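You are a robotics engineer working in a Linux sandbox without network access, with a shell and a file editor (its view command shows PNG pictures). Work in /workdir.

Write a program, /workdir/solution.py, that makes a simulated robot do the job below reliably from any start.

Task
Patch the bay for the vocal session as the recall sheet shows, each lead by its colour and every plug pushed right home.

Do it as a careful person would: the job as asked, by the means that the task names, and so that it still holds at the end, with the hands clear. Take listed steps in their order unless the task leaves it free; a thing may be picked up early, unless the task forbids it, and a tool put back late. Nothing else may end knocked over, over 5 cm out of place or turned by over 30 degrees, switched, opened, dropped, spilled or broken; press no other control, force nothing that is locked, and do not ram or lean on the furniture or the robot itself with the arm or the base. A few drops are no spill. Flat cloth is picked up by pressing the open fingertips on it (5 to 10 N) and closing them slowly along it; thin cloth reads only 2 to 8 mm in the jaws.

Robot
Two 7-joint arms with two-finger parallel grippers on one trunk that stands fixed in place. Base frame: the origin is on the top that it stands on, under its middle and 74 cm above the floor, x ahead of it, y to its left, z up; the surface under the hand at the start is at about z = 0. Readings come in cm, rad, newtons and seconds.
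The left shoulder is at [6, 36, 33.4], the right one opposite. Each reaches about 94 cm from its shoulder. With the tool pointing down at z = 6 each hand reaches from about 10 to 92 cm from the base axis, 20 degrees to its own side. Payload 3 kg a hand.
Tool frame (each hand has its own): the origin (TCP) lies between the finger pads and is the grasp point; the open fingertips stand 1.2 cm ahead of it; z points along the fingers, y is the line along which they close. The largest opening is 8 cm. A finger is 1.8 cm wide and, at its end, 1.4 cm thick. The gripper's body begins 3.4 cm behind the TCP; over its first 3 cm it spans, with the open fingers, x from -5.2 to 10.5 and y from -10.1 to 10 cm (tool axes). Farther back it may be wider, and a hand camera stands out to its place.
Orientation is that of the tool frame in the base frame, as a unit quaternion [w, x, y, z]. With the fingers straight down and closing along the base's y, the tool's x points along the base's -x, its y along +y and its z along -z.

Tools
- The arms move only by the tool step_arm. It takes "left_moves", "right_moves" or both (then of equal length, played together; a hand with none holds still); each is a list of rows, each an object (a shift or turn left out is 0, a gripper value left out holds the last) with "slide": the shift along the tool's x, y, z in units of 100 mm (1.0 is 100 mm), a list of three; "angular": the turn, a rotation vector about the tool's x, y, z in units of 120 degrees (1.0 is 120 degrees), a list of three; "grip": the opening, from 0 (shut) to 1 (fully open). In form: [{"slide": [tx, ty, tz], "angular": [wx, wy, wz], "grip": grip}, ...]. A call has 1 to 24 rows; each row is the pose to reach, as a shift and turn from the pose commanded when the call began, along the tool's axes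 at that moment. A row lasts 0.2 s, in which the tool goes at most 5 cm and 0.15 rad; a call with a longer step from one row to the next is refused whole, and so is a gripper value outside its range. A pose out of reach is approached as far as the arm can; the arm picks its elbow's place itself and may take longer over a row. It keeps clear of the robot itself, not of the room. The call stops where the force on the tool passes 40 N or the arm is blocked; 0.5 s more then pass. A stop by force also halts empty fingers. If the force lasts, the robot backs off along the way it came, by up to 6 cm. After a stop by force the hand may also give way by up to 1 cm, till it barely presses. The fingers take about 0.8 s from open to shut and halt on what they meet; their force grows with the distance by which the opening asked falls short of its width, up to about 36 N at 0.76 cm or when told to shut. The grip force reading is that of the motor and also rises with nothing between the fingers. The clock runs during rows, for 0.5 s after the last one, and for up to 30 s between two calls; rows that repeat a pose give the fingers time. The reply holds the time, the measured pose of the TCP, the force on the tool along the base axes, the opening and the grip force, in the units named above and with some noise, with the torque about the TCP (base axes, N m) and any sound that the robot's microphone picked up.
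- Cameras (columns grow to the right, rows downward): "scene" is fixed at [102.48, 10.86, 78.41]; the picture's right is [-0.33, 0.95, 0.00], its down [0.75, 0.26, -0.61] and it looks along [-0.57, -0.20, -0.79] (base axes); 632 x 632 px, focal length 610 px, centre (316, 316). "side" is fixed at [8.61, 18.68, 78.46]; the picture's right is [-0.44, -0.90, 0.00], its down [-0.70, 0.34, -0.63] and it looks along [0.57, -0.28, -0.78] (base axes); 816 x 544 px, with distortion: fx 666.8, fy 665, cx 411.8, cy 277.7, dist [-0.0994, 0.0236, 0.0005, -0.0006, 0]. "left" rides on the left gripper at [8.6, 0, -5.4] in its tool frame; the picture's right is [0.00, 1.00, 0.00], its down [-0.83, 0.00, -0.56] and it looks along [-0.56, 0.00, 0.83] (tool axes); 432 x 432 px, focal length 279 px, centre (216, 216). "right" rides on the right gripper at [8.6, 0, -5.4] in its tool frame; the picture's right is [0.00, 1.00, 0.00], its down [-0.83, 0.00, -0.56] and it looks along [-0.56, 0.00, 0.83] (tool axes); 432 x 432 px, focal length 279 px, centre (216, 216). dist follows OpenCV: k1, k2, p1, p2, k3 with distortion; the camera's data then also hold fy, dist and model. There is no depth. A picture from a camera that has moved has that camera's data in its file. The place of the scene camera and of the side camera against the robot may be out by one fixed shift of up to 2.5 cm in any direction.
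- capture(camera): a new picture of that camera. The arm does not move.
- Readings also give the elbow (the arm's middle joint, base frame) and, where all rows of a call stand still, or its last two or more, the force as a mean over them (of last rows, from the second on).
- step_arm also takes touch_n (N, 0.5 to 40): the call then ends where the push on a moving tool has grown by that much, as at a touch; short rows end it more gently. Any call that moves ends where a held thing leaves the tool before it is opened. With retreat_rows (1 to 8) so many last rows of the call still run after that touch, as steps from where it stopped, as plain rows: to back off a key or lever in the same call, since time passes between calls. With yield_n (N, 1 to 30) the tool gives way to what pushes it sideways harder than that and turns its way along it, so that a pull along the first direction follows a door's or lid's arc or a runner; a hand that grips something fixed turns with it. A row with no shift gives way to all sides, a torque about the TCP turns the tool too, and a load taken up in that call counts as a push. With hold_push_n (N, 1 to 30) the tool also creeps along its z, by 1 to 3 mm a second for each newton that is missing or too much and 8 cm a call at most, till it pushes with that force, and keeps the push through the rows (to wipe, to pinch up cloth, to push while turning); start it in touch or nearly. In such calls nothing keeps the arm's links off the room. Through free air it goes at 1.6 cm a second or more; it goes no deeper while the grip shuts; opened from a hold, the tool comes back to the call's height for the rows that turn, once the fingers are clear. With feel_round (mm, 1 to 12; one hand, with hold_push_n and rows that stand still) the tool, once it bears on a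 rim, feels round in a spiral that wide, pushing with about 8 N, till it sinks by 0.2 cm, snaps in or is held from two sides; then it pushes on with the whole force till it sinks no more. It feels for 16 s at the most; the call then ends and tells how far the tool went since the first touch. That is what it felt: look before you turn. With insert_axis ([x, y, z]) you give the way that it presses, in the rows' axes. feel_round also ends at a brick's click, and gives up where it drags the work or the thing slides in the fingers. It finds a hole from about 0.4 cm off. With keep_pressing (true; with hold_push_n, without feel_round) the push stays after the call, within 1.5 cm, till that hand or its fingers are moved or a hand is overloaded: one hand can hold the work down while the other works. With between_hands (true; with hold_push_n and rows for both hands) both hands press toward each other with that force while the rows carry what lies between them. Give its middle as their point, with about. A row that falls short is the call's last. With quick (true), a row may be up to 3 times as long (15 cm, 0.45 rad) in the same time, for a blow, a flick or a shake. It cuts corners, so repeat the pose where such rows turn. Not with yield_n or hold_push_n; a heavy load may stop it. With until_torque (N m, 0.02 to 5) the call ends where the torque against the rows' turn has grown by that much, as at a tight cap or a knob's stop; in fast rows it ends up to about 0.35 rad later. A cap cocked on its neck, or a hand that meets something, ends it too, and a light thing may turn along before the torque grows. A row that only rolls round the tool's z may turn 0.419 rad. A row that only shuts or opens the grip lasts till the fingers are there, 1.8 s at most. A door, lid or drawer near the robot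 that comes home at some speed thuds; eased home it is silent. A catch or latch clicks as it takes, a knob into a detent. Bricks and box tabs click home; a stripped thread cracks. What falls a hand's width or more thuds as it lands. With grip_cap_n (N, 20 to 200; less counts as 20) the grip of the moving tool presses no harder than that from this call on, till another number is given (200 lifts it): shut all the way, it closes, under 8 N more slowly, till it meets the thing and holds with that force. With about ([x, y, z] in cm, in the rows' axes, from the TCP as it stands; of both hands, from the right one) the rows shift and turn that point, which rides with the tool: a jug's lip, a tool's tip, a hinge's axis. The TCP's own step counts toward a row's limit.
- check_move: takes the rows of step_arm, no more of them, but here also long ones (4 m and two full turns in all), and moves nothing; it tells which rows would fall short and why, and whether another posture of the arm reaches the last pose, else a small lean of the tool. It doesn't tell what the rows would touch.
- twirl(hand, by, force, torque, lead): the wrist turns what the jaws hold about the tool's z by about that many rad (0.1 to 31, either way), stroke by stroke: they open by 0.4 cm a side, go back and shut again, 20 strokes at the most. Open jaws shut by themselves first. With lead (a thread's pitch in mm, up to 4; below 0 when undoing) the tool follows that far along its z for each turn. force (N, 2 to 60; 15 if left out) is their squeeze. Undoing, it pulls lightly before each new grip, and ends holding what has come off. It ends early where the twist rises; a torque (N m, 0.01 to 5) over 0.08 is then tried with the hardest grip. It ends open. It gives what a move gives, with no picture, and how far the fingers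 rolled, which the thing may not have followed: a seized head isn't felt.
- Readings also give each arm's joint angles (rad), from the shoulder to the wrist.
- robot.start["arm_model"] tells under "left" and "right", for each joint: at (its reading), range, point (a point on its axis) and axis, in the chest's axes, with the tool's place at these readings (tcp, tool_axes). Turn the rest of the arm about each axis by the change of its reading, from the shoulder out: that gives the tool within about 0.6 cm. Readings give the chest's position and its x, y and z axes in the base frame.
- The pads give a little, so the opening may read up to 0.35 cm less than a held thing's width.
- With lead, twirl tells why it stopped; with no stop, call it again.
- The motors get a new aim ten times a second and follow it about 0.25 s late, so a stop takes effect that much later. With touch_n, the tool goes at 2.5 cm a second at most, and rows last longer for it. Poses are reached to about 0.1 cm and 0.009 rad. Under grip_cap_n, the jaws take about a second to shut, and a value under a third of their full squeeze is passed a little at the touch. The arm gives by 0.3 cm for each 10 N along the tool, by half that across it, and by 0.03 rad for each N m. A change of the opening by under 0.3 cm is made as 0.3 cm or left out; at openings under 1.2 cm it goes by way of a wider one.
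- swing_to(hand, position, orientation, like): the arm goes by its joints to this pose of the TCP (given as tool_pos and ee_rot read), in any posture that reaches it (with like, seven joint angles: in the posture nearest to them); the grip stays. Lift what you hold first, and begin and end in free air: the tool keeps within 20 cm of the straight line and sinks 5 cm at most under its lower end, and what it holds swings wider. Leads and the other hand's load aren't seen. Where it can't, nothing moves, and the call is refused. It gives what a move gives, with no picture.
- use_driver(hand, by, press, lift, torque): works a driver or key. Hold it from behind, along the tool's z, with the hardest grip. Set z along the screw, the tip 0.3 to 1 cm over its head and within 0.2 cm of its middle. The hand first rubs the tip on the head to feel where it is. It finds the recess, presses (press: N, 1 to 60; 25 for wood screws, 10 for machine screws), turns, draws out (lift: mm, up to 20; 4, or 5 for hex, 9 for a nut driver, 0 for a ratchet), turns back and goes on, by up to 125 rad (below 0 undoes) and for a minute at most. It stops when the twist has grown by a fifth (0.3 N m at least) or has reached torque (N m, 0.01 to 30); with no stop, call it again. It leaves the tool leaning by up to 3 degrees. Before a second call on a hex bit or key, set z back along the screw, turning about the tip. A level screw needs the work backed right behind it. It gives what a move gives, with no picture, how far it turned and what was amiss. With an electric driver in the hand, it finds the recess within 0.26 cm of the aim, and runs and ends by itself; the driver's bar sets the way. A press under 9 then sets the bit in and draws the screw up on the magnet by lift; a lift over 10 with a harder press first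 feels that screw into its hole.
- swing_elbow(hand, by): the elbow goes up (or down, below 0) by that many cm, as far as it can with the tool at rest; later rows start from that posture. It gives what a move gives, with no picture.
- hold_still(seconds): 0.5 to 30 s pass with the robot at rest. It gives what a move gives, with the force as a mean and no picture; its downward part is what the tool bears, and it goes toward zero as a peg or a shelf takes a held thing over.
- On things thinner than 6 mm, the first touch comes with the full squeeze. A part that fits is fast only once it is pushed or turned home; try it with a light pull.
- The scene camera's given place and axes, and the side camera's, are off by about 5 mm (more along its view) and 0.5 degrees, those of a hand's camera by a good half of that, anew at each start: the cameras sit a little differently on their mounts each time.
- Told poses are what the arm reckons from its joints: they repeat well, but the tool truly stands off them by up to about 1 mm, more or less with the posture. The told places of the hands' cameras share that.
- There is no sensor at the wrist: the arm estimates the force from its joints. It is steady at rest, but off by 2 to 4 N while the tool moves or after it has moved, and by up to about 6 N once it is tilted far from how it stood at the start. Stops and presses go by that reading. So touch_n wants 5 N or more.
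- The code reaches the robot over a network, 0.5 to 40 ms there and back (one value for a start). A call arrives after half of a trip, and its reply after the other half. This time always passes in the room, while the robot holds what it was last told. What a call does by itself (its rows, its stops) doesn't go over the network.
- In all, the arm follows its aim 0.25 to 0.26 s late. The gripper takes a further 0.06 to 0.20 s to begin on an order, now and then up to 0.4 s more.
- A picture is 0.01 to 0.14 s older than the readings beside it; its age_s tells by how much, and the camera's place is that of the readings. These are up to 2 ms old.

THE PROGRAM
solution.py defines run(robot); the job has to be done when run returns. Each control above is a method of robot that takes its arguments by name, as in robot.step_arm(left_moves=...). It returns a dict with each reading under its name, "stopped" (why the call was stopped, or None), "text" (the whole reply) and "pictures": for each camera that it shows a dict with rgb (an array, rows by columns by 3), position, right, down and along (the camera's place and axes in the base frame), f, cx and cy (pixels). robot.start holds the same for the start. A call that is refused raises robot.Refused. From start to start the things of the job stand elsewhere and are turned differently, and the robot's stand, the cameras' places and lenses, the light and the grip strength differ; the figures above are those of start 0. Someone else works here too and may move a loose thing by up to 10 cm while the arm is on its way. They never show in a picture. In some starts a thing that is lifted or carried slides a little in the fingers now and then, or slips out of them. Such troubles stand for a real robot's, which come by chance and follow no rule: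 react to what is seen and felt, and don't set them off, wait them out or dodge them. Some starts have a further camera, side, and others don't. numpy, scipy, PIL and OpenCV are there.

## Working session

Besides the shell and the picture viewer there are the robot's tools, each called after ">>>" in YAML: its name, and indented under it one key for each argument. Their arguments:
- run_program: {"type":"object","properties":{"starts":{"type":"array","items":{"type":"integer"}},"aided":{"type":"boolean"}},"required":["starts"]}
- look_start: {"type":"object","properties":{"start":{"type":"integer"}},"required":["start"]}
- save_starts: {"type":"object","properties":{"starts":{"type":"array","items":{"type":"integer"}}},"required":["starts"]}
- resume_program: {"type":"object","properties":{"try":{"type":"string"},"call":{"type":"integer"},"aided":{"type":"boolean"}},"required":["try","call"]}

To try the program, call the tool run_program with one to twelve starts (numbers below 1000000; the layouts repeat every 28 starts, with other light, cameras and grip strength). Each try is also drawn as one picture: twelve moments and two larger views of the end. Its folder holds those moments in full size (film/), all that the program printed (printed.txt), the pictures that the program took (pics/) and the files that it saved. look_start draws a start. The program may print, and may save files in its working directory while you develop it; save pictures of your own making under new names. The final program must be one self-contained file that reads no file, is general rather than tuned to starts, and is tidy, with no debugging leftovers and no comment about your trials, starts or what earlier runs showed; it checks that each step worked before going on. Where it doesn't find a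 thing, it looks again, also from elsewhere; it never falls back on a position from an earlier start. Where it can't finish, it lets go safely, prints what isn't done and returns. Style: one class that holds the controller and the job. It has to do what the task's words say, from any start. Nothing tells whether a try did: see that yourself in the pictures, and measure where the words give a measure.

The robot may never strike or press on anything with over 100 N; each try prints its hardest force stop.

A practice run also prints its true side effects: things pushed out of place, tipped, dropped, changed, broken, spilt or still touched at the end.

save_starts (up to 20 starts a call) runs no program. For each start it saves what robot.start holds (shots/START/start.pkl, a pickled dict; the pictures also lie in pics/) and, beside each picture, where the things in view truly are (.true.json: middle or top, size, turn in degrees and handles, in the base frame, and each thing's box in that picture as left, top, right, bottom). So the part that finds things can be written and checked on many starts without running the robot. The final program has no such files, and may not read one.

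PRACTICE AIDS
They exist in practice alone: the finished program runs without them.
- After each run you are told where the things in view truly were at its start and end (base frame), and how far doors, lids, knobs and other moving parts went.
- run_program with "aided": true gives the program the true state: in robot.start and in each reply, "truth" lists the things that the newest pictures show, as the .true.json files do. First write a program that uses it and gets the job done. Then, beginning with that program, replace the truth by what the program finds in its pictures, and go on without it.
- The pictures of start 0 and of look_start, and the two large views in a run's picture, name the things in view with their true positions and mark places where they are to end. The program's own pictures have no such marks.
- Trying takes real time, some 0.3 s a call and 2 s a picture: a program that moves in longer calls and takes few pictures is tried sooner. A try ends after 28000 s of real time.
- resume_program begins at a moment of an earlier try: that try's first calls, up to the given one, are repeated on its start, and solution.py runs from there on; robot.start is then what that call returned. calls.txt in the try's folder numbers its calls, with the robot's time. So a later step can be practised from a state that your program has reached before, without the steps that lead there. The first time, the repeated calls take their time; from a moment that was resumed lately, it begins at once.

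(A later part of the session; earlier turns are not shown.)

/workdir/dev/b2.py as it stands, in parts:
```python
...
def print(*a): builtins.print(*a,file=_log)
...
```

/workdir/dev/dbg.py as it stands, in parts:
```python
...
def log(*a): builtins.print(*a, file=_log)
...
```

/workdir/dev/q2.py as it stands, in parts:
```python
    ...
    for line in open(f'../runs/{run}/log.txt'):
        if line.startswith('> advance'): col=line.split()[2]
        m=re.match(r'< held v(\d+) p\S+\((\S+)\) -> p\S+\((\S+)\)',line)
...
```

```bash
cd /workdir/dev; cat > lg.py <<'E'
import sys,re
# usage: lg.py RUN starts,comma [colour initials | odd]
run,starts,what=sys.argv[1],sys.argv[2].split(','),(sys.argv[3:]+['odd'])[0]
for s in starts:
    print('==',s); steps=[[]]
    for l in open(f'/workdir/runs/{run}_start{s}/log.txt'):
        if l.startswith('   '): continue
        l=l.split('|')[0].rstrip().replace('-0.0,','0,').replace('0.0,','0,').replace('the force on the tool changed by as much as was asked','TOUCH').replace('heard=','')
        l=re.sub(r'(\d\d\.\d)\d',r'\1',l).replace(' side[0,0,1.0]','')
        if l.startswith('> advance'): steps.append([])
        steps[-1].append(l[:170])
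    for st in steps:
        t='\n'.join(st)
        if what=='odd':
            ok=len(re.findall(r'^ \* ',t,re.M))<=1 and t.count('\n> ')<=(st is steps[0]) and '! ' not in t and ('snap' in t or st is steps[0])
            if not ok: print(t)
        elif st is not steps[0] and st[0][10] in what: print(t)
E
python3 lg.py 017 15,20,25,7
```

```text
== 15
> advance white #270 v53
< find ([[63.8,-3.03,0.82],[0.16,0.98,0.14]],[[67.7,-3.58,0.79],[0.14,0.98,0.16]]) TRUE
< reach G(l s44 c8/0 at[63.9,-3.0,0.8] side[0,-0.1,1.0]) (1, 5)
< held v57 p44(1.05,-0.00,2.17) -> p45(1.13,-0.03,2.19) TRUE
< held v58 p45(1.13,-0.03,2.19) -> p46(1.18,0.02,2.26) TRUE
< carry S(h-5 c2)
 * #301 st l (47.6,-18.5,8.75) F6 w1.25  (0.28,-0.46,-1.40)
!  insert failed: no plug is in the fingers
> recover  #304 v59
< inspect v65 2:0.00 3:0.00 4:0.00 5:0.00 A:0.00 B:0.00 C:0.00 G:0.00 TRUE off:
> advance white #331 v66
> survey  #331 v66
< find ([[42.2,-12.4,2.61],[-0.25,-0.71,0.66]]) TRUE
< reach G(l s44 c12/1 at[42.2,-12.5,2.6] side[0.2,0.6,0.8]) (1, 5)
< held v72 p44(1.09,0.00,2.11) -> p44(1.11,0.02,2.13) TRUE
< held v73 p44(1.11,0.02,2.13) -> p44(1.08,0.04,2.15) TRUE
< carry S(h-5 c2)
 * #367 st l (47.4,-18.1,7.28) F3 w1.22 sank (0.00,0.00,-1.86) snap
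> advance green #399 v79
< find ([[56.7,-5.36,0.69],[-0.02,1.0,-0.0]],[[55.6,-5.79,0.69],[-0.31,0.95,-0.0]]) TRUE 56.8,-5.1,0.7/90 55.4,-5.6,0.7/90
> make_room green #407 v81
< reach G(r s90 c1/1 at[56.7,-5.4,0.7])
> advance green #446 v87
< find ([[48.3,-13.7,2.84],[-0.12,-0.38,0.92]]) TRUE 48.3,-14.0,3.2/23 53.5,-18.9,5.4/0
< reach G(r s44 c6/0 at[48.4,-13.8,2.8] side[-0.1,0.9,0.4]) (0, 0)
< held v90 p44(1.08,0.00,2.16) -> p44(1.06,-0.00,2.16) TRUE 67.2,-25.5,21.5/0 53.6,-18.9,5.4/1
< held v91 p44(1.06,-0.00,2.16) -> p43(1.01,0.00,2.17) TRUE 62.9,-23.1,9.7/0 53.6,-18.9,5.4/1
< carry S(h-120 c4 staged)
 * #473 st r (63.4,-23.3,8.40) F4 w1.28 sank (0.00,-0.02,-0.74)
 * #477 st r (63.3,-23.3,7.34) F2 w1.31 sank (0.01,0.00,-1.11) snap
< inspect v98 1:0.00 2:0.00 3:0.00 4:0.00 5:0.00 8:0.00 A:0.00 B:0.00 C:0.00 D:0.00 F:0.00 G:0.00 TRUE off:
END {(0,2):0 (1,2):0 (0,1):0 (1,0):0 (1,1):0 (0,3):0 (1,6):0 (0,4):0 (1,5):0 (0,7):0 (1,3):0 (0,0):0} 769s
== 20
> advance yellow #42 v13
< find ([[72.8,-8.99,0.69],[0.13,0.99,-0.0]],[[76.7,-9.5,0.69],[0.14,0.99,-0.0]]) TRUE 76.9,-9.1,0.7/90 72.9,-8.6,0.7/90
> relay yellow #48 v15
< reach G(r s90 c0/0 at[72.9,-9.0,0.7])
< choose_spot [[0,0,-1.0],[73.4,-9.6,1.14]]
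> advance green #357 v67
< find ([[57.1,-5.51,0.69],[-0.41,0.91,-0.0]],[[59.4,-5.05,0.69],[-0.25,0.97,-0.0]]) TRUE 59.4,-4.6,0.7/90 57.0,-5.1,0.7/90
> make_room green #365 v69
< reach G(r s90 c0/0 at[59.5,-5.1,0.7])
> advance green #374 v70
< find ([[54.6,-6.33,0.69],[-0.22,0.98,-0.0]],[[59.4,-5.04,0.69],[-0.25,0.97,0.0]]) TRUE 59.4,-4.6,0.7/90 54.6,-5.9,0.7/90
< reach G(l s44 c9/0 at[54.7,-6.3,0.7]) (1, 3)
 * #390 st l (54.2,-4.05,1.51) F1 w1.98 FORCE at 40 N
< held v73 p44(1.01,0.00,2.22) -> p44(1.05,-0.03,2.24) TRUE 49.2,-8.5,3.3/13 53.5,-6.8,9.7/1
< held v74 p44(1.05,-0.03,2.24) -> p45(1.05,-0.04,2.25) TRUE 48.6,-14.4,3.4/17 53.6,-18.8,9.8/0
< carry S(h5 c3)
 * #402 st l (53.5,-18.1,7.30) F4 w1.27 sank (0.01,-0.02,-1.90) snap
== 25
> advance yellow #42 v13
< find ([[73.3,-3.16,0.69],[0.16,0.99,-0.0]],[[77.2,-3.78,0.69],[0.16,0.99,-0.0]]) TRUE 77.3,-3.4,0.7/90 73.3,-2.8,0.7/90
> relay yellow #49 v15
< reach G(r s90 c2/0 at[73.3,-3.2,0.7])
< choose_spot [[0,0,-1.0],[63.5,-9.64,1.19]]
> advance yellow #64 v16
< find ([[64.1,-11.0,0.69],[-0.35,0.94,-0.0]],[[72.6,-5.1,1.43],[-0.78,0.61,-0.09]]) TRUE 72.4,-4.9,1.2/89 64.0,-10.7,0.7/90
< reach G(r s44 c5/0 at[64.2,-11.1,0.7]) (0, 2)
< held v19 p44(1.05,-0.00,2.26) -> p45(1.06,-0.01,2.26) TRUE 56.6,-8.5,3.0/30 56.7,-11.1,9.8/1
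< held v20 p45(1.06,-0.01,2.26) -> p44(1.03,0.01,2.25) TRUE 56.4,-14.0,3.3/11 56.7,-23.2,9.8/1
< carry S(h-80 c2)
 * #89 st r (57.4,-22.9,8.07) F10 w1.30 sank (-0.04,-0.03,-1.14)
 * #93 st r (57.4,-22.9,7.57) F2 w1.30 sank (0.02,0.05,-0.79) snap
> advance purple #182 v36
< find ([[25.8,-9.23,0.69],[0.42,0.91,0.0]],[[29.5,-10.8,0.69],[0.43,0.91,0.0]]) TRUE 29.6,-10.4,0.7/90 26.0,-8.8,0.7/90
< reach G(l s44 c11/0 at[25.8,-9.2,0.7]) (1, 1)
 * #198 st l (26.7,-7.10,1.48) F1 w1.96 FORCE at 40 N
< held v39 p44(0.99,-0.00,2.17) -> p44(0.97,0.02,2.15) TRUE 54.4,-8.9,3.3/11 59.8,-6.9,9.8/0
< held v40 p44(0.97,0.02,2.15) -> p44(0.98,0.01,2.16) TRUE 54.8,-14.5,3.3/15 59.7,-18.9,9.8/0
< carry S(h0 c4)
 * #209 st l (59.7,-18.0,7.22) F4 w1.26 sank (0.00,0.06,-1.84) snap
> advance white #324 v61
< find ([[51.1,-13.9,3.05],[0.22,-0.33,0.92]]) TRUE
< reach G(r s51 c10/0 at[51.2,-13.9,3.0] side[0.1,0.9,0.3]) (0, 7)
< held v64 p51(1.25,0.00,1.96) -> p50(1.30,-0.00,2.05) TRUE
< held v65 p50(1.30,-0.00,2.05) -> p50(1.21,0.00,1.97) TRUE
< carry S(h90 c9)
 * #352 st r (40.2,-23.0,7.10) F3 w1.28 sank (-0.10,0.00,-2.02) snap
!  release failed: the arm fell short
> recover  #354 v66
< inspect v72 2:0.00 3:0.00 4:0.00 5:0.00 8:0.00 A:0.00 B:0.00 C:0.00 F:0.00 G:0.00 TRUE off:
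> advance green #381 v73
< find ([[56.6,-7.62,0.69],[0.18,0.98,-0.0]],[[54.0,-7.52,0.69],[0.02,1.0,0.0]]) TRUE 56.6,-7.2,0.7/90 54.0,-7.1,0.7/90
> make_room green #388 v75
< reach G(r s90 c0/0 at[54.0,-7.5,0.7])
< confirm v75 moved [[-0.01,0.4,0.0],[0.02,0,0.0]]
> advance green #426 v81
< find ([[48.6,-14.1,2.92],[-0.14,-0.29,0.95]]) TRUE 48.6,-14.3,3.3/17 53.5,-18.9,5.4/0
< reach G(r s44 c4/0 at[48.7,-14.1,2.9] side[0,1.0,0.3]) (0, 0)
< held v84 p44(1.10,-0.00,2.20) -> p45(1.11,-0.02,2.20) TRUE 66.9,-26.5,21.6/7 53.6,-18.9,5.4/0
< held v85 p45(1.11,-0.02,2.20) -> p45(1.11,-0.02,2.22) TRUE 63.0,-23.3,9.8/7 53.6,-18.9,5.4/0
< carry S(h-130 c2)
 * #452 st r (63.0,-23.9,10.0) F7 w1.30  (-0.42,-0.29,-0.31)
< held v86 p45(1.11,-0.02,2.22) -> p45(1.15,0.00,2.19) TRUE 63.0,-23.3,10.0/17 53.6,-18.9,5.4/0
 * #457 st r (62.8,-23.6,9.82) F7 w1.30  (-0.43,-0.18,-0.24)
 * #459 st r (63.4,-23.8,9.71) F7 w1.30  (-0.01,-0.28,-0.17)
 * #461 st r (63.4,-23.8,9.24) F6 w1.30  (0.03,-0.10,-0.41)
 * #465 st r (63.4,-23.5,8.96) F9 w1.31  (0.21,0.18,-0.07)
 * #469 st r (63.1,-23.8,8.81) F8 w1.33  (-0.25,-0.14,-0.07)
 * #473 st r (63.3,-23.4,8.69) F10 w1.33  (0.25,-0.24,-0.05)
!  insert failed: the plug would not go home
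> recover  #473 v87
< inspect v93 2:0.00 3:0.00 4:0.00 5:0.00 8:0.00 A:0.00 B:0.00 C:0.00 D:0.00 F:0.00 G:0.00 TRUE off: g3.0
> advance green #500 v94
< find ([[62.6,-23.7,8.08],[-0.07,0.14,0.99]]) TRUE 62.6,-23.6,8.4/4 53.6,-18.9,5.4/0
< reach G(r s44 c14/0 at[62.7,-23.7,8.1] side[1.0,-0.1,0.1]) (0, 0)
< held v98 p44(1.08,0.00,2.15) -> p44(1.08,-0.02,2.17) TRUE 66.7,-26.3,21.6/1 53.6,-18.9,5.4/0
< held v99 p44(1.08,-0.02,2.17) -> p44(1.08,-0.02,2.19) TRUE 62.8,-23.2,9.8/1 53.6,-18.9,5.4/0
< carry S(h-130 c2)
 * #528 st r (63.4,-23.5,8.21) F4 w1.28 sank (0.01,0.05,-0.99)
 * #532 st r (63.4,-23.5,7.45) F2 w1.30 sank (-0.02,0.00,-0.92) snap
< inspect v106 1:0.00 2:0.00 3:0.00 4:0.00 5:0.00 8:0.00 A:0.00 B:0.00 C:0.00 D:0.00 F:0.00 G:0.00 TRUE off:
END {(0,2):0 (1,2):0 (0,1):0 (1,0):0 (1,1):0 (0,3):0 (1,6):0 (0,4):0 (1,5):0 (0,7):0 (1,3):0 (0,0):0} 991s
== 7
> advance yellow #69 v18
< find ([[61.8,-14.0,2.92],[0.13,-0.32,0.94]]) TRUE 56.6,-18.9,5.4/0 61.9,-14.2,3.3/18
< reach G(l s44 c36/0 at[61.8,-14.0,2.9] side[0,0.9,0.3]) (0, 2)
< held v21 p44(1.07,0.00,2.09) -> p44(1.07,-0.01,2.13) TRUE 56.6,-18.9,5.4/0 59.1,-18.9,21.6/2
< held v22 p44(1.07,-0.01,2.13) -> p43(1.06,-0.00,2.15) TRUE 56.6,-18.9,5.4/0 56.6,-23.1,9.8/2
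< carry S(h-30 c21 staged)
 * #96 st l (57.0,-22.4,9.27) F6 w1.29 sank (-0.01,-0.05,-0.46)
 * #98 st l (56.9,-22.4,8.54) F5 w1.29 sank (-0.04,-0.03,-0.72)
 * #102 st l (56.9,-22.5,7.36) F1 w1.30 sank (0.00,0.00,-1.21) snap
> advance white #275 v53
< find ([[61.0,-8.6,1.02],[0.65,0.76,-0.01]],[[63.5,-10.3,0.69],[0.2,0.98,0.0]]) TRUE
> make_room white #286 v56
< reach G(l s90 c8/8 at[61.0,-8.6,1.0])
> advance green #355 v68
< find ([[58.9,-7.57,0.69],[0.01,1.0,0.0]],[[56.4,-7.54,0.69],[-0.12,0.99,0.0]]) TRUE 58.9,-7.2,0.7/90 56.4,-7.1,0.7/90
> make_room green #363 v70
< reach G(r s90 c1/0 at[59.0,-7.6,0.7] side[0.1,0,1.0])
< confirm v70 moved [[0.04,0.32,-0.0],[-0.02,0,0.0]]
 * #371 st r (59.0,-2.62,1.74) F13 w5.91
> advance green #372 v71
< find ([[54.5,-7.61,0.69],[0.03,1.0,0.0]],[[58.9,-7.6,0.69],[0.02,1.0,0.0]]) TRUE 58.9,-7.2,0.7/90 54.5,-7.2,0.7/90
< reach G(r s44 c8/0 at[54.5,-7.6,0.7]) (0, 0)
< held v74 p44(1.05,0.00,2.26) -> p44(1.06,0.04,2.25) TRUE 60.3,-6.5,3.3/12 62.9,-11.1,9.8/1
 * #393 st r (63.7,-22.9,11.8) F2 w0.00 the held thing left the tool
!  carry failed: stopped in row 10 (right hand): the held thing left the tool; the commanded pose is now the measured one
> recover  #393 v75
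< inspect v81 2:0.00 3:0.00 4:0.00 5:0.00 8:0.00 A:0.00 B:0.00 C:0.00 F:0.00 G:0.00 TRUE off: g1.2
> advance green #423 v82
> survey  #423 v82
< find ([[58.8,-14.6,0.69],[0.98,0.22,0.0]]) TRUE 59.2,-14.5,0.7/90 63.2,-21.5,6.6/114
> make_room green #457 v92
!  make_room failed: no hand can take its plug
> recover  #457 v92
< inspect v98 2:0.00 3:0.00 4:0.00 5:0.00 8:0.00 A:0.00 B:0.00 C:0.00 F:0.00 G:0.00 TRUE off: g1.2
> advance green #482 v99
< find ([[58.8,-14.6,0.69],[0.96,0.27,0.0]],[[60.5,-12.5,4.17],[0.29,-0.37,-0.88]]) TRUE 59.2,-14.5,0.7/90 63.2,-21.5,6.6/114
> make_room green #489 v101
!  make_room failed: no hand can take its plug
> recover  #489 v101
< inspect v107 2:0.00 3:0.00 4:0.00 5:0.00 8:0.00 A:0.00 B:0.00 C:0.00 F:0.00 G:0.00 TRUE off: g1.2
> advance green #514 v108
< find ([[58.8,-14.6,0.69],[0.96,0.27,0.0]],[[58.5,-13.9,2.02],[0.99,0.16,-0.05]]) TRUE 59.2,-14.5,0.7/90 63.2,-21.5,6.6/114
> make_room green #521 v110
< reach G(r s90 c10/5 at[58.6,-13.9,2.0] side[0,0.5,0.9])
 * #530 st r (62.7,-11.4,3.03) F3 w4.80 FORCE at 46 N
!  make_room failed: stopped in row 3 (right hand): the force on the tool passed its limit at 46 N (the readings are from after the
> recover  #530 v111
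< inspect v117 2:0.00 3:0.00 4:0.00 5:0.00 8:0.00 A:0.00 B:0.00 C:0.00 F:0.00 G:0.00 TRUE off: g1.2
> advance green #557 v118
< find ([[58.8,-14.6,0.72],[0.95,0.28,0.14]]) TRUE 59.2,-14.5,0.7/90 63.2,-21.5,6.6/114
> make_room green #564 v120
!  make_room failed: no hand can take its plug
> recover  #564 v120
< inspect v126 2:0.00 3:0.00 4:0.00 5:0.00 8:0.00 A:0.00 B:0.00 C:0.00 F:0.00 G:0.00 TRUE off: g1.2
END {(1,2):0 (0,2):0 (0,1):0 (1,0):0 (1,1):0 (0,3):0 (1,6):0 (0,4):0 (1,5):0 (0,7):0} 776s
```

```bash
cd /workdir/dev; python3 lg.py 017 3,1,5,13 | grep -v '^< held\|^> recover\|^END' | sed 's/^< inspect.*TRUE/< inspect TRUE/' | cut -c1-135
```

```text
== 3
> advance yellow #42 v13
< find ([[72.0,-16.1,0.69],[0.46,0.89,-0.0]],[[75.5,-17.9,0.69],[0.47,0.88,-0.0]]) TRUE 75.8,-17.7,0.7/90 72.2,-15.9,0.7/90
> relay yellow #48 v15
< reach G(r s90 c0/0 at[72.1,-16.2,0.7])
 * #56 st r (72.8,-14.7,1.25) F1 w1.26 FORCE at 40 N
< choose_spot [[0,0,-1.0],[71.5,-11.6,1.16]]
> advance yellow #62 v16
< find ([[75.5,-17.9,0.69],[0.48,0.88,-0.0]],[[71.9,-16.1,0.69],[0.48,0.88,-0.0]]) TRUE 75.8,-17.7,0.7/90 72.2,-15.9,0.7/90
> relay yellow #70 v18
< reach G(r s90 c0/0 at[75.5,-18.0,0.7])
< choose_spot [[0,0,-1.0],[71.5,-11.6,1.16]]
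 * #82 st r (71.8,-11.4,2.62) F2 w1.26 TOUCH
> advance yellow #84 v19
< find ([[72.6,-12.8,0.69],[-0.22,0.98,-0.0]],[[70.1,-13.5,0.81],[-0.35,0.93,0.07]]) TRUE 72.5,-12.5,0.7/90 70,-13.2,0.7/84
> make_room yellow #92 v21
< reach G(r s90 c0/0 at[72.6,-12.8,0.7])
> advance yellow #101 v22
< find ([[72.6,-12.8,0.69],[-0.22,0.98,-0.0]],[[67.8,-13.9,0.8],[-0.17,0.98,0.1]]) TRUE 72.6,-12.5,0.7/90 67.7,-13.6,0.7/84
< reach G(r s44 c7/1 at[67.8,-13.9,0.8] side[0,-0.1,1.0]) (0, 2)
 * #116 st r (67.6,-11.7,2.32) F11 w2.00
!  advance failed: the fingers met something on the way to the plug
 * #117 st r (67.6,-11.7,2.32) F11 w2.00
< inspect TRUE off:
> advance yellow #119 v25
< find ([[72.6,-12.8,0.69],[-0.22,0.98,-0.0]],[[67.7,-13.8,0.69],[-0.15,0.99,0.0]]) TRUE 72.6,-12.5,0.7/90 67.7,-13.5,0.7/85
< reach G(r s44 c10/2 at[67.8,-13.8,0.7]) (0, 2)
 * #134 st r (67.5,-11.5,2.36) F1 w2.02 TOUCH
!  advance failed: the fingers met something on the way to the plug
< inspect TRUE off:
> advance yellow #137 v28
< find ([[72.6,-12.8,0.69],[-0.22,0.98,-0.0]],[[67.9,-13.8,0.69],[-0.16,0.99,0.0]]) TRUE 72.6,-12.5,0.7/90 67.9,-13.5,0.7/85
> relay yellow #145 v30
< reach G(r s90 c1/0 at[72.7,-12.9,0.7])
< choose_spot [[0,0,-1.0],[71.5,-11.6,1.16]]
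> advance red #159 v31
< find ([[28.7,-24.8,0.69],[0.27,0.96,-0.0]],[[32.5,-25.8,0.69],[0.27,0.96,-0.0]]) TRUE 32.7,-25.4,0.7/90 28.9,-24.4,0.7/90
> relay red #166 v33
< reach G(l s110 c7/0 at[28.7,-24.8,0.7])
< choose_spot [[0.12,0.32,-0.94],[36.5,-7.58,1.4]]
> advance red #181 v34
< find ([[35.9,-9.27,0.69],[0.33,0.94,-0.0]],[[39.0,-10.4,0.69],[0.36,0.93,0.0]]) TRUE 39.1,-10.1,0.7/88 36.0,-8.9,0.7/90
< reach G(r s44 c8/1 at[35.9,-9.3,0.7]) (0, 1)
< carry S(h-80 c4 staged)
 * #207 st r (60.6,-27.9,8.46) F3 w1.28 sank (0.06,0.02,-0.72)
 * #211 st r (60.4,-27.9,7.30) F4 w1.30 sank (0.03,0.07,-1.19) snap
> advance purple #242 v44
< find ([[31.6,-9.18,0.69],[0.31,0.95,-0.0]],[[27.7,-7.93,0.69],[0.33,0.95,-0.0]]) TRUE 31.7,-8.8,0.7/90 27.9,-7.5,0.7/90
< reach G(l s44 c6/0 at[27.8,-7.9,0.7]) (1, 1)
 * #257 st l (28.5,-5.68,1.53) F2 w2.03 FORCE at 40 N
< carry S(h5 c2)
 * #268 st l (59.7,-23.1,7.25) F4 w1.24 sank (-0.04,0.07,-1.96) snap
> advance orange #296 v54
< find ([[48.3,-14.0,0.69],[-0.18,0.98,-0.0]],[[47.0,-14.4,0.69],[-0.39,0.92,-0.0]]) TRUE 48.2,-13.7,0.7/90 46.9,-14.1,0.7/90
> make_room orange #304 v56
< reach G(l s90 c4/3 at[48.4,-14.0,0.7])
 * #312 st l (47.6,-9.60,1.69) F10 w1.34
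> advance green #434 v78
< find ([[56.3,-15.8,0.69],[0.18,0.98,-0.0]],[[54.9,-16.1,0.69],[-0.06,1.0,0.0]]) TRUE 56.5,-15.5,0.7/90 54.9,-15.6,0.7/90
> make_room green #441 v80
< reach G(r s90 c2/1 at[56.4,-15.9,0.7] side[-0.1,0,1.0])
< confirm v80 moved [[0.11,0.42,0.0],[-0.01,0,-0.0]]
 * #448 st r (57.1,-10.9,1.50) F9 w1.39
> advance green #481 v86
< find ([[58.4,-19.1,2.81],[0.11,-0.3,0.95]]) TRUE 53.6,-23.9,5.4/0 58.4,-19.2,3.2/19
< reach G(r s44 c19/0 at[58.4,-19.1,2.8] side[0.2,0.9,0.3]) (0, 0)
< carry S(h-40 c12 staged)
 * #507 st r (63.6,-27.4,8.80) F3 w1.24 sank (0.07,-0.06,-0.59)
 * #511 st r (63.3,-27.6,7.42) F4 w1.30 sank (-0.02,-0.08,-1.25) snap
== 1
> advance yellow #68 v18
< find ([[61.3,-14.1,2.86],[0.18,-0.3,0.94]]) TRUE 56.7,-18.9,5.4/0 61.4,-14.2,3.2/19
< reach G(l s44 c36/0 at[61.3,-14.1,2.9] side[0.1,1.0,0.3]) (0, 2)
< carry S(h-30 c22 staged)
 * #95 st l (57.1,-22.5,9.30) F6 w1.30 sank (0.03,-0.11,-0.55)
 * #97 st l (56.8,-22.4,8.58) F3 w1.30 sank (-0.06,-0.02,-0.70)
 * #101 st l (56.9,-22.5,7.29) F3 w1.32 sank (0.01,-0.03,-1.22) snap
> advance red #103 v23
!  look_at ([34.0,-17.9,0.69],35,42,20) no free way for the arm
< find ([[29.8,-18.0,0.69],[0.3,0.95,-0.0]],[[33.6,-19.2,0.69],[0.31,0.95,-0.0]]) TRUE 33.7,-19.0,0.7/90 29.9,-17.7,0.7/90
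> make_room red #112 v25
< reach G(l s90 c1/0 at[29.8,-18.1,0.7] side[-0.1,0,1.0])
 * #121 st l (29.7,-19.4,1.77) F15 w5.83
> advance red #122 v26
< find ([[29.7,-18.0,0.69],[0.31,0.95,-0.0]],[[33.9,-19.4,0.69],[0.29,0.96,-0.0]]) TRUE 34.1,-19.1,0.7/90 29.9,-17.7,0.7/90
> make_room red #131 v28
< reach G(l s90 c1/0 at[29.8,-18.1,0.7])
> advance red #141 v29
< find ([[34.3,-19.4,0.69],[0.28,0.96,-0.0]],[[29.7,-18.0,0.69],[0.32,0.95,-0.0]]) TRUE 34.5,-19.2,0.7/90 29.9,-17.7,0.7/90
> make_room red #150 v31
< reach G(l s90 c1/0 at[29.7,-18.0,0.7])
> advance red #160 v32
< find ([[29.7,-18.0,0.69],[0.32,0.95,-0.0]],[[34.3,-19.5,0.69],[0.27,0.96,-0.0]]) TRUE 34.5,-19.2,0.7/90 29.9,-17.7,0.7/90
> make_room red #169 v34
< reach G(l s90 c1/0 at[29.8,-18.0,0.7])
> advance red #179 v35
< find ([[29.7,-18.0,0.69],[0.32,0.95,-0.0]],[[34.3,-19.5,0.69],[0.28,0.96,-0.0]]) TRUE 34.5,-19.2,0.7/90 29.9,-17.7,0.7/90
> make_room red #188 v37
< reach G(l s90 c1/0 at[29.7,-18.1,0.7])
> advance red #198 v38
< find ([[29.7,-18.0,0.69],[0.32,0.95,-0.0]],[[34.3,-19.5,0.69],[0.27,0.96,-0.0]]) TRUE 34.5,-19.2,0.7/90 29.9,-17.7,0.7/90
> make_room red #207 v40
< reach G(l s90 c1/0 at[29.7,-18.1,0.7])
> advance purple #217 v41
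< find ([[29.8,0.66,0.69],[-0.07,1.0,0.0]],[[33.8,0.92,0.69],[-0.07,1.0,0.0]]) TRUE 33.8,1.3,0.7/90 29.9,1.0,0.7/90
< reach G(l s44 c9/0 at[29.9,0.7,0.7]) (1, 1)
 * #231 st l (29.7,2.95,1.51) F3 w2.02 FORCE at 40 N
< carry S(h0 c2)
 * #242 st l (59.7,-18.0,7.22) F3 w1.25 sank (-0.01,-0.03,-1.93) snap
> advance green #391 v72
< find ([[60.3,-9.05,0.69],[0.02,1.0,-0.0]],[[56.5,-9.09,0.69],[-0.01,1.0,0.0]]) TRUE 60.4,-8.7,0.7/90 56.5,-8.7,0.7/90
< reach G(l s44 c8/0 at[56.5,-9.1,0.7]) (1, 3)
 * #408 st l (56.4,-6.76,1.49) F1 w1.98 FORCE at 40 N
< carry S(h0 c2)
 * #420 st l (53.4,-18.0,8.29) F3 w1.25 sank (-0.07,0.04,-1.84)
 * #424 st l (53.4,-18.2,7.40) F4 w1.28 sank (-0.01,0.08,-1.18) snap
== 5
> advance orange #213 v43
< find ([[45.9,-5.57,0.69],[0.04,1.0,-0.0]],[[52.1,-5.87,0.69],[-0.13,0.99,-0.0]]) TRUE 52.1,-5.5,0.7/90 46.0,-5.2,0.7/90
> relay orange #221 v45
< reach G(l s90 c1/0 at[46.0,-5.6,0.7])
 * #229 st l (45.9,-4.06,1.28) F0 w1.27 FORCE at 40 N
< choose_spot [[0,0,-1.0],[46.0,-2.53,1.18]]
> advance orange #264 v51
< find ([[39.4,-14.0,2.89],[-0.17,-0.33,0.93]]) TRUE 39.4,-14.3,3.3/18 44.3,-18.9,5.4/1
< reach G(r s44 c27/0 at[39.4,-14.1,2.9] side[-0.1,0.9,0.3]) (0, 4)
< carry S(h-120 c27 staged)
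 * #290 st r (50.9,-23.5,10.9) F12 w1.24
 * #291 st r (50.6,-23.6,10.4) F5 w1.24 sank (-0.32,-0.10,-0.54)
 * #296 st r (50.9,-23.6,10.0) F5 w1.24 sank (-0.15,-0.11,-0.73)
 * #301 st r (50.9,-23.6,10.0) F5 w1.24 sank (-0.24,-0.11,-0.64)
!  insert failed: the plug did not find its socket
< inspect TRUE off: o0.3
> advance orange #331 v66
< find ([[42.3,-18.2,6.0],[-0.89,-0.45,0.08]]) TRUE 42.1,-18.7,5.7/82 44.3,-18.9,5.4/0
< reach G(l s44 c34/0 at[42.3,-18.2,6.0] side[0.1,0,1.0]) (0, 4)
!  confirm failed: the plug is no longer where it was seen
< inspect TRUE off: o0.3
> advance orange #372 v76
< find ([[45.0,-17.2,5.8],[-0.97,-0.23,-0.03]]) TRUE 44.7,-17.4,5.7/90 44.3,-18.9,5.4/0
> relay orange #379 v78
< reach G(l s45 c29/19 at[45.1,-17.2,5.8])
!  confirm failed: the plug is no longer where it was seen
< inspect TRUE off:
> advance orange #413 v86
< find ([[43.6,-14.3,1.49],[-0.95,-0.15,0.29]]) TRUE 43.3,-14.6,1.4/70 44.3,-18.9,5.4/0
> replug orange #420 v88
< reach G(l s44 c3/0 at[44.2,-18.9,5.2] side[0.1,1.0,0.0]) (1, 6)
 * #431 st l (44.3,-7.01,36.0) F2 w1.29  pop
< carry S(h0 c1)
 * #441 st l (44.2,-18.1,7.25) F3 w1.29 sank (0.04,0.03,-1.84) snap
< inspect TRUE off:
> advance white #467 v98
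< find ([[64.9,-6.07,0.75],[0.14,0.98,0.13]],[[63.4,-6.28,0.69],[-0.06,1.0,0.0]]) TRUE
> make_room white #477 v101
< reach G(r s90 c1/1 at[64.9,-6.1,0.7] side[0,-0.1,1.0])
> advance green #580 v118
< find ([[58.4,-14.1,2.85],[0.12,-0.29,0.95]]) TRUE 53.5,-18.9,5.4/0 58.6,-14.2,3.2/19
< reach G(r s44 c7/0 at[58.4,-14.2,2.9] side[0.2,0.9,0.3]) (0, 0)
< carry S(h-130 c2)
 * #607 st r (63.6,-23.7,8.35) F1 w1.27 sank (-0.01,0.05,-0.78)
 * #611 st r (63.3,-23.5,8.05) F3 w1.29 sank (-0.05,-0.04,-0.37)
 * #615 st r (63.3,-23.5,7.53) F2 w1.29 sank (0.01,0.03,-0.71) snap
== 13
> advance yellow #42 v13
< find ([[75.4,-5.35,0.69],[0.59,0.81,-0.0]],[[78.6,-7.67,0.69],[0.59,0.81,-0.0]]) TRUE 78.9,-7.4,0.7/90 75.6,-5.0,0.7/90
> relay yellow #49 v15
< reach G(r s90 c3/0 at[75.4,-5.3,0.7])
< choose_spot [[0,0,-1.0],[51.4,-2.64,1.19]]
> advance red #122 v26
< find ([[39.8,-5.82,0.69],[-0.2,0.98,-0.0]],[[37.0,-6.44,0.69],[-0.3,0.95,-0.0]]) TRUE 39.8,-5.3,0.7/90 36.9,-6.0,0.7/90
< reach G(r s44 c10/5 at[37.0,-6.4,0.7]) (0, 1)
 * #136 st r (36.3,-4.06,1.85) F13 w2.03
 * #137 st r (36.3,-4.10,1.83) F15 w1.25
< carry S(h-80 c2)
 * #147 st r (60.9,-22.9,6.46) F3 w1.25 sank (-0.01,0.01,-2.83) snap
!  release failed: the arm fell short
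!  look_at ([57.6,-21.7,6.22],20,30,24) no free way for the arm
< inspect TRUE off: r-2.0
> advance purple #197 v40
< find ([[30.1,-16.4,0.69],[0.03,1.0,0.0]],[[34.1,-16.5,0.69],[0.06,1.0,-0.0]]) TRUE 34.2,-16.1,0.7/90 30.1,-16.0,0.7/90
< reach G(l s44 c11/0 at[30.2,-16.4,0.7]) (1, 1)
 * #213 st l (30.1,-14.1,1.48) F1 w2.07 FORCE at 40 N
< carry S(h0 c4)
 * #224 st l (59.7,-18.1,7.27) F2 w1.29 sank (0.03,0.04,-1.91) snap
> advance orange #253 v50
< find ([[48.6,-9.54,0.69],[-0.15,0.99,-0.0]],[[46.8,-9.79,0.69],[-0.38,0.92,-0.0]]) TRUE 48.6,-9.3,0.7/90 46.7,-9.5,0.7/90
> make_room orange #261 v52
< reach G(r s90 c0/0 at[46.9,-9.8,0.7])
> advance white #362 v69
< find ([[41.2,-22.6,5.41],[0.01,-0.97,-0.24]]) TRUE
> replug white #375 v73
< reach G(l s44 c7/4 at[47.4,-19.0,5.2] side[0.1,1.0,0.0]) (1, 5)
< confirm v73 moved [[0.04,0,-0.26],[-0.01,0,-0.0]]
 * #385 st l (47.5,-7.02,36.1) F1 w1.29  pop
< carry S(h-5 c2)
 * #394 st l (47.4,-18.2,7.24) F2 w1.29 sank (0.01,0.03,-1.88) snap
< inspect TRUE off:
> advance white #419 v83
< find ([[53.1,-12.4,1.47],[0.81,-0.44,0.39]]) TRUE
< reach G(l s51 c37/1 at[53.2,-12.4,1.5] side[-0.1,0.5,0.8]) (0, 7)
!  confirm failed: the plug is no longer where it was seen
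< inspect TRUE off:
> advance white #460 v93
< find ([[53.6,-10.7,2.18],[0.55,-0.77,0.33]]) TRUE
< reach G(l s51 c35/1 at[53.7,-10.8,2.2] side[0.1,0.5,0.9]) (0, 7)
< carry S(h10 c23 staged)
 * #488 st l (41.0,-22.8,8.89) F8 w1.29  (0.06,-0.44,-1.16)
!  insert failed: no plug is in the fingers
< inspect TRUE off:
> advance white #518 v105
< find ([[38.2,-26.0,4.53],[-0.87,0.45,0.17]]) TRUE
> relay white #532 v109
< reach G(l s70 c5/0 at[38.2,-26.0,4.5] side[0.2,-0.1,1.0])
!  confirm failed: the plug is no longer where it was seen
< inspect TRUE off:
> advance white #567 v117
< find ([[42.5,-21.1,6.0],[-0.86,-0.37,0.36]]) TRUE
> replug white #577 v120
< reach G(l s44 c8/4 at[47.4,-19.0,5.2] side[0.1,1.0,0.0]) (1, 5)
< confirm v120 moved [[0.03,0,-0.26],[0,0,-0.0]]
 * #588 st l (47.4,-6.98,36.1) F2 w1.25  pop
< carry S(h-5 c2)
 * #597 st l (47.4,-18.2,7.25) F2 w1.25 sank (0.01,0.06,-1.88) snap
< inspect TRUE off:
> advance green #622 v130
< find ([[53.8,-4.36,0.69],[0.83,-0.56,-0.0]],[[52.1,-7.43,0.69],[0.78,-0.62,-0.0]]) TRUE 52.4,-7.7,0.7/90 54.1,-4.6,0.7/90
> relay green #629 v132
< reach G(r s90 c0/0 at[53.9,-4.4,0.7])
 * #637 st r (55.1,-5.27,1.23) F1 w1.29 FORCE at 40 N
< choose_spot [[0,0,-1.0],[53.9,-2.55,1.19]]
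 * #641 st r (54.0,-2.36,1.92) F11 w1.40
> advance green #643 v133
< find ([[53.8,-4.33,0.69],[0.85,-0.53,-0.0]],[[51.9,-7.75,0.69],[0.86,-0.51,0.0]]) TRUE 52.4,-7.7,0.7/90 54.1,-4.6,0.7/90
> relay green #650 v135
< reach G(r s90 c0/0 at[53.9,-4.3,0.7])
< choose_spot [[0,0,-1.0],[53.9,-2.55,1.19]]
 * #662 st r (54.1,-2.51,2.58) F2 w1.29 TOUCH
> advance green #664 v136
< find ([[53.5,-4.17,0.69],[0.36,0.93,-0.0]],[[50.6,-3.38,0.69],[0.28,0.96,-0.0]]) TRUE 53.7,-3.7,0.7/90 50.7,-2.9,0.7/90
< reach G(r s44 c12/4 at[50.6,-3.4,0.7]) (0, 0)
 * #685 st r (63.7,-23.1,11.8) F1 w0.00 the held thing left the tool
!  carry failed: stopped in row 10 (right hand): the held thing left the tool; the commanded pose is now the measured one
< inspect TRUE off: g-0.8
> advance green #713 v147
> survey  #713 v147
!  look_at ([67.3,-27.6,0.69],35,42,20) no hand can look from there
!  look_at ([67.3,-27.6,0.69],-30,42,20) no hand can look from there
!  look_at ([67.3,-27.6,0.69],5,65,20) no hand can look from there
!  look_at ([67.3,-27.6,0.69],85,55,22) no hand can look from there
!  look_at ([67.3,-27.6,0.69],-80,55,22) no hand can look from there
< find () TRUE 64.5,-14.5,0.7/90 66.7,-25.3,4.6/122
> survey  #724 v150
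!  advance failed: the lead was not found
< inspect TRUE off: g-0.8
> advance green #755 v159
!  look_at ([67.4,-27.6,0.69],35,42,20) no hand can look from there
!  look_at ([67.4,-27.6,0.69],-30,42,20) no hand can look from there
!  look_at ([67.4,-27.6,0.69],5,65,20) no hand can look from there
!  look_at ([67.4,-27.6,0.69],85,55,22) no hand can look from there
!  look_at ([67.4,-27.6,0.69],-80,55,22) no hand can look from there
< find () TRUE 64.5,-14.5,0.7/90 66.7,-25.3,4.6/122
> survey  #759 v160
< find ([[64.2,-14.2,1.17],[0.93,-0.33,-0.16]],[[66.1,-12.3,3.43],[0.31,-0.7,-0.65]]) TRUE 64.5,-14.5,0.7/90 66.7,-25.3,4.6/122
> make_room green #772 v164
< reach G(r s90 c41/37 at[66.1,-12.4,3.4] side[0.5,-0.5,0.7])
< confirm v164 moved [[-0.87,-1.2,-0.18],[0.19,0.16,-0.03]]
 * #780 st r (66.2,-14.4,6.46) F3 w1.29 TOUCH
> advance green #782 v165
< find ([[64.1,-14.2,1.19],[0.93,-0.32,-0.16]]) TRUE 64.5,-14.5,0.7/90 66.7,-25.3,4.6/122
> make_room green #790 v167
!  make_room failed: no hand can take its plug
< inspect TRUE off: g-0.8
```

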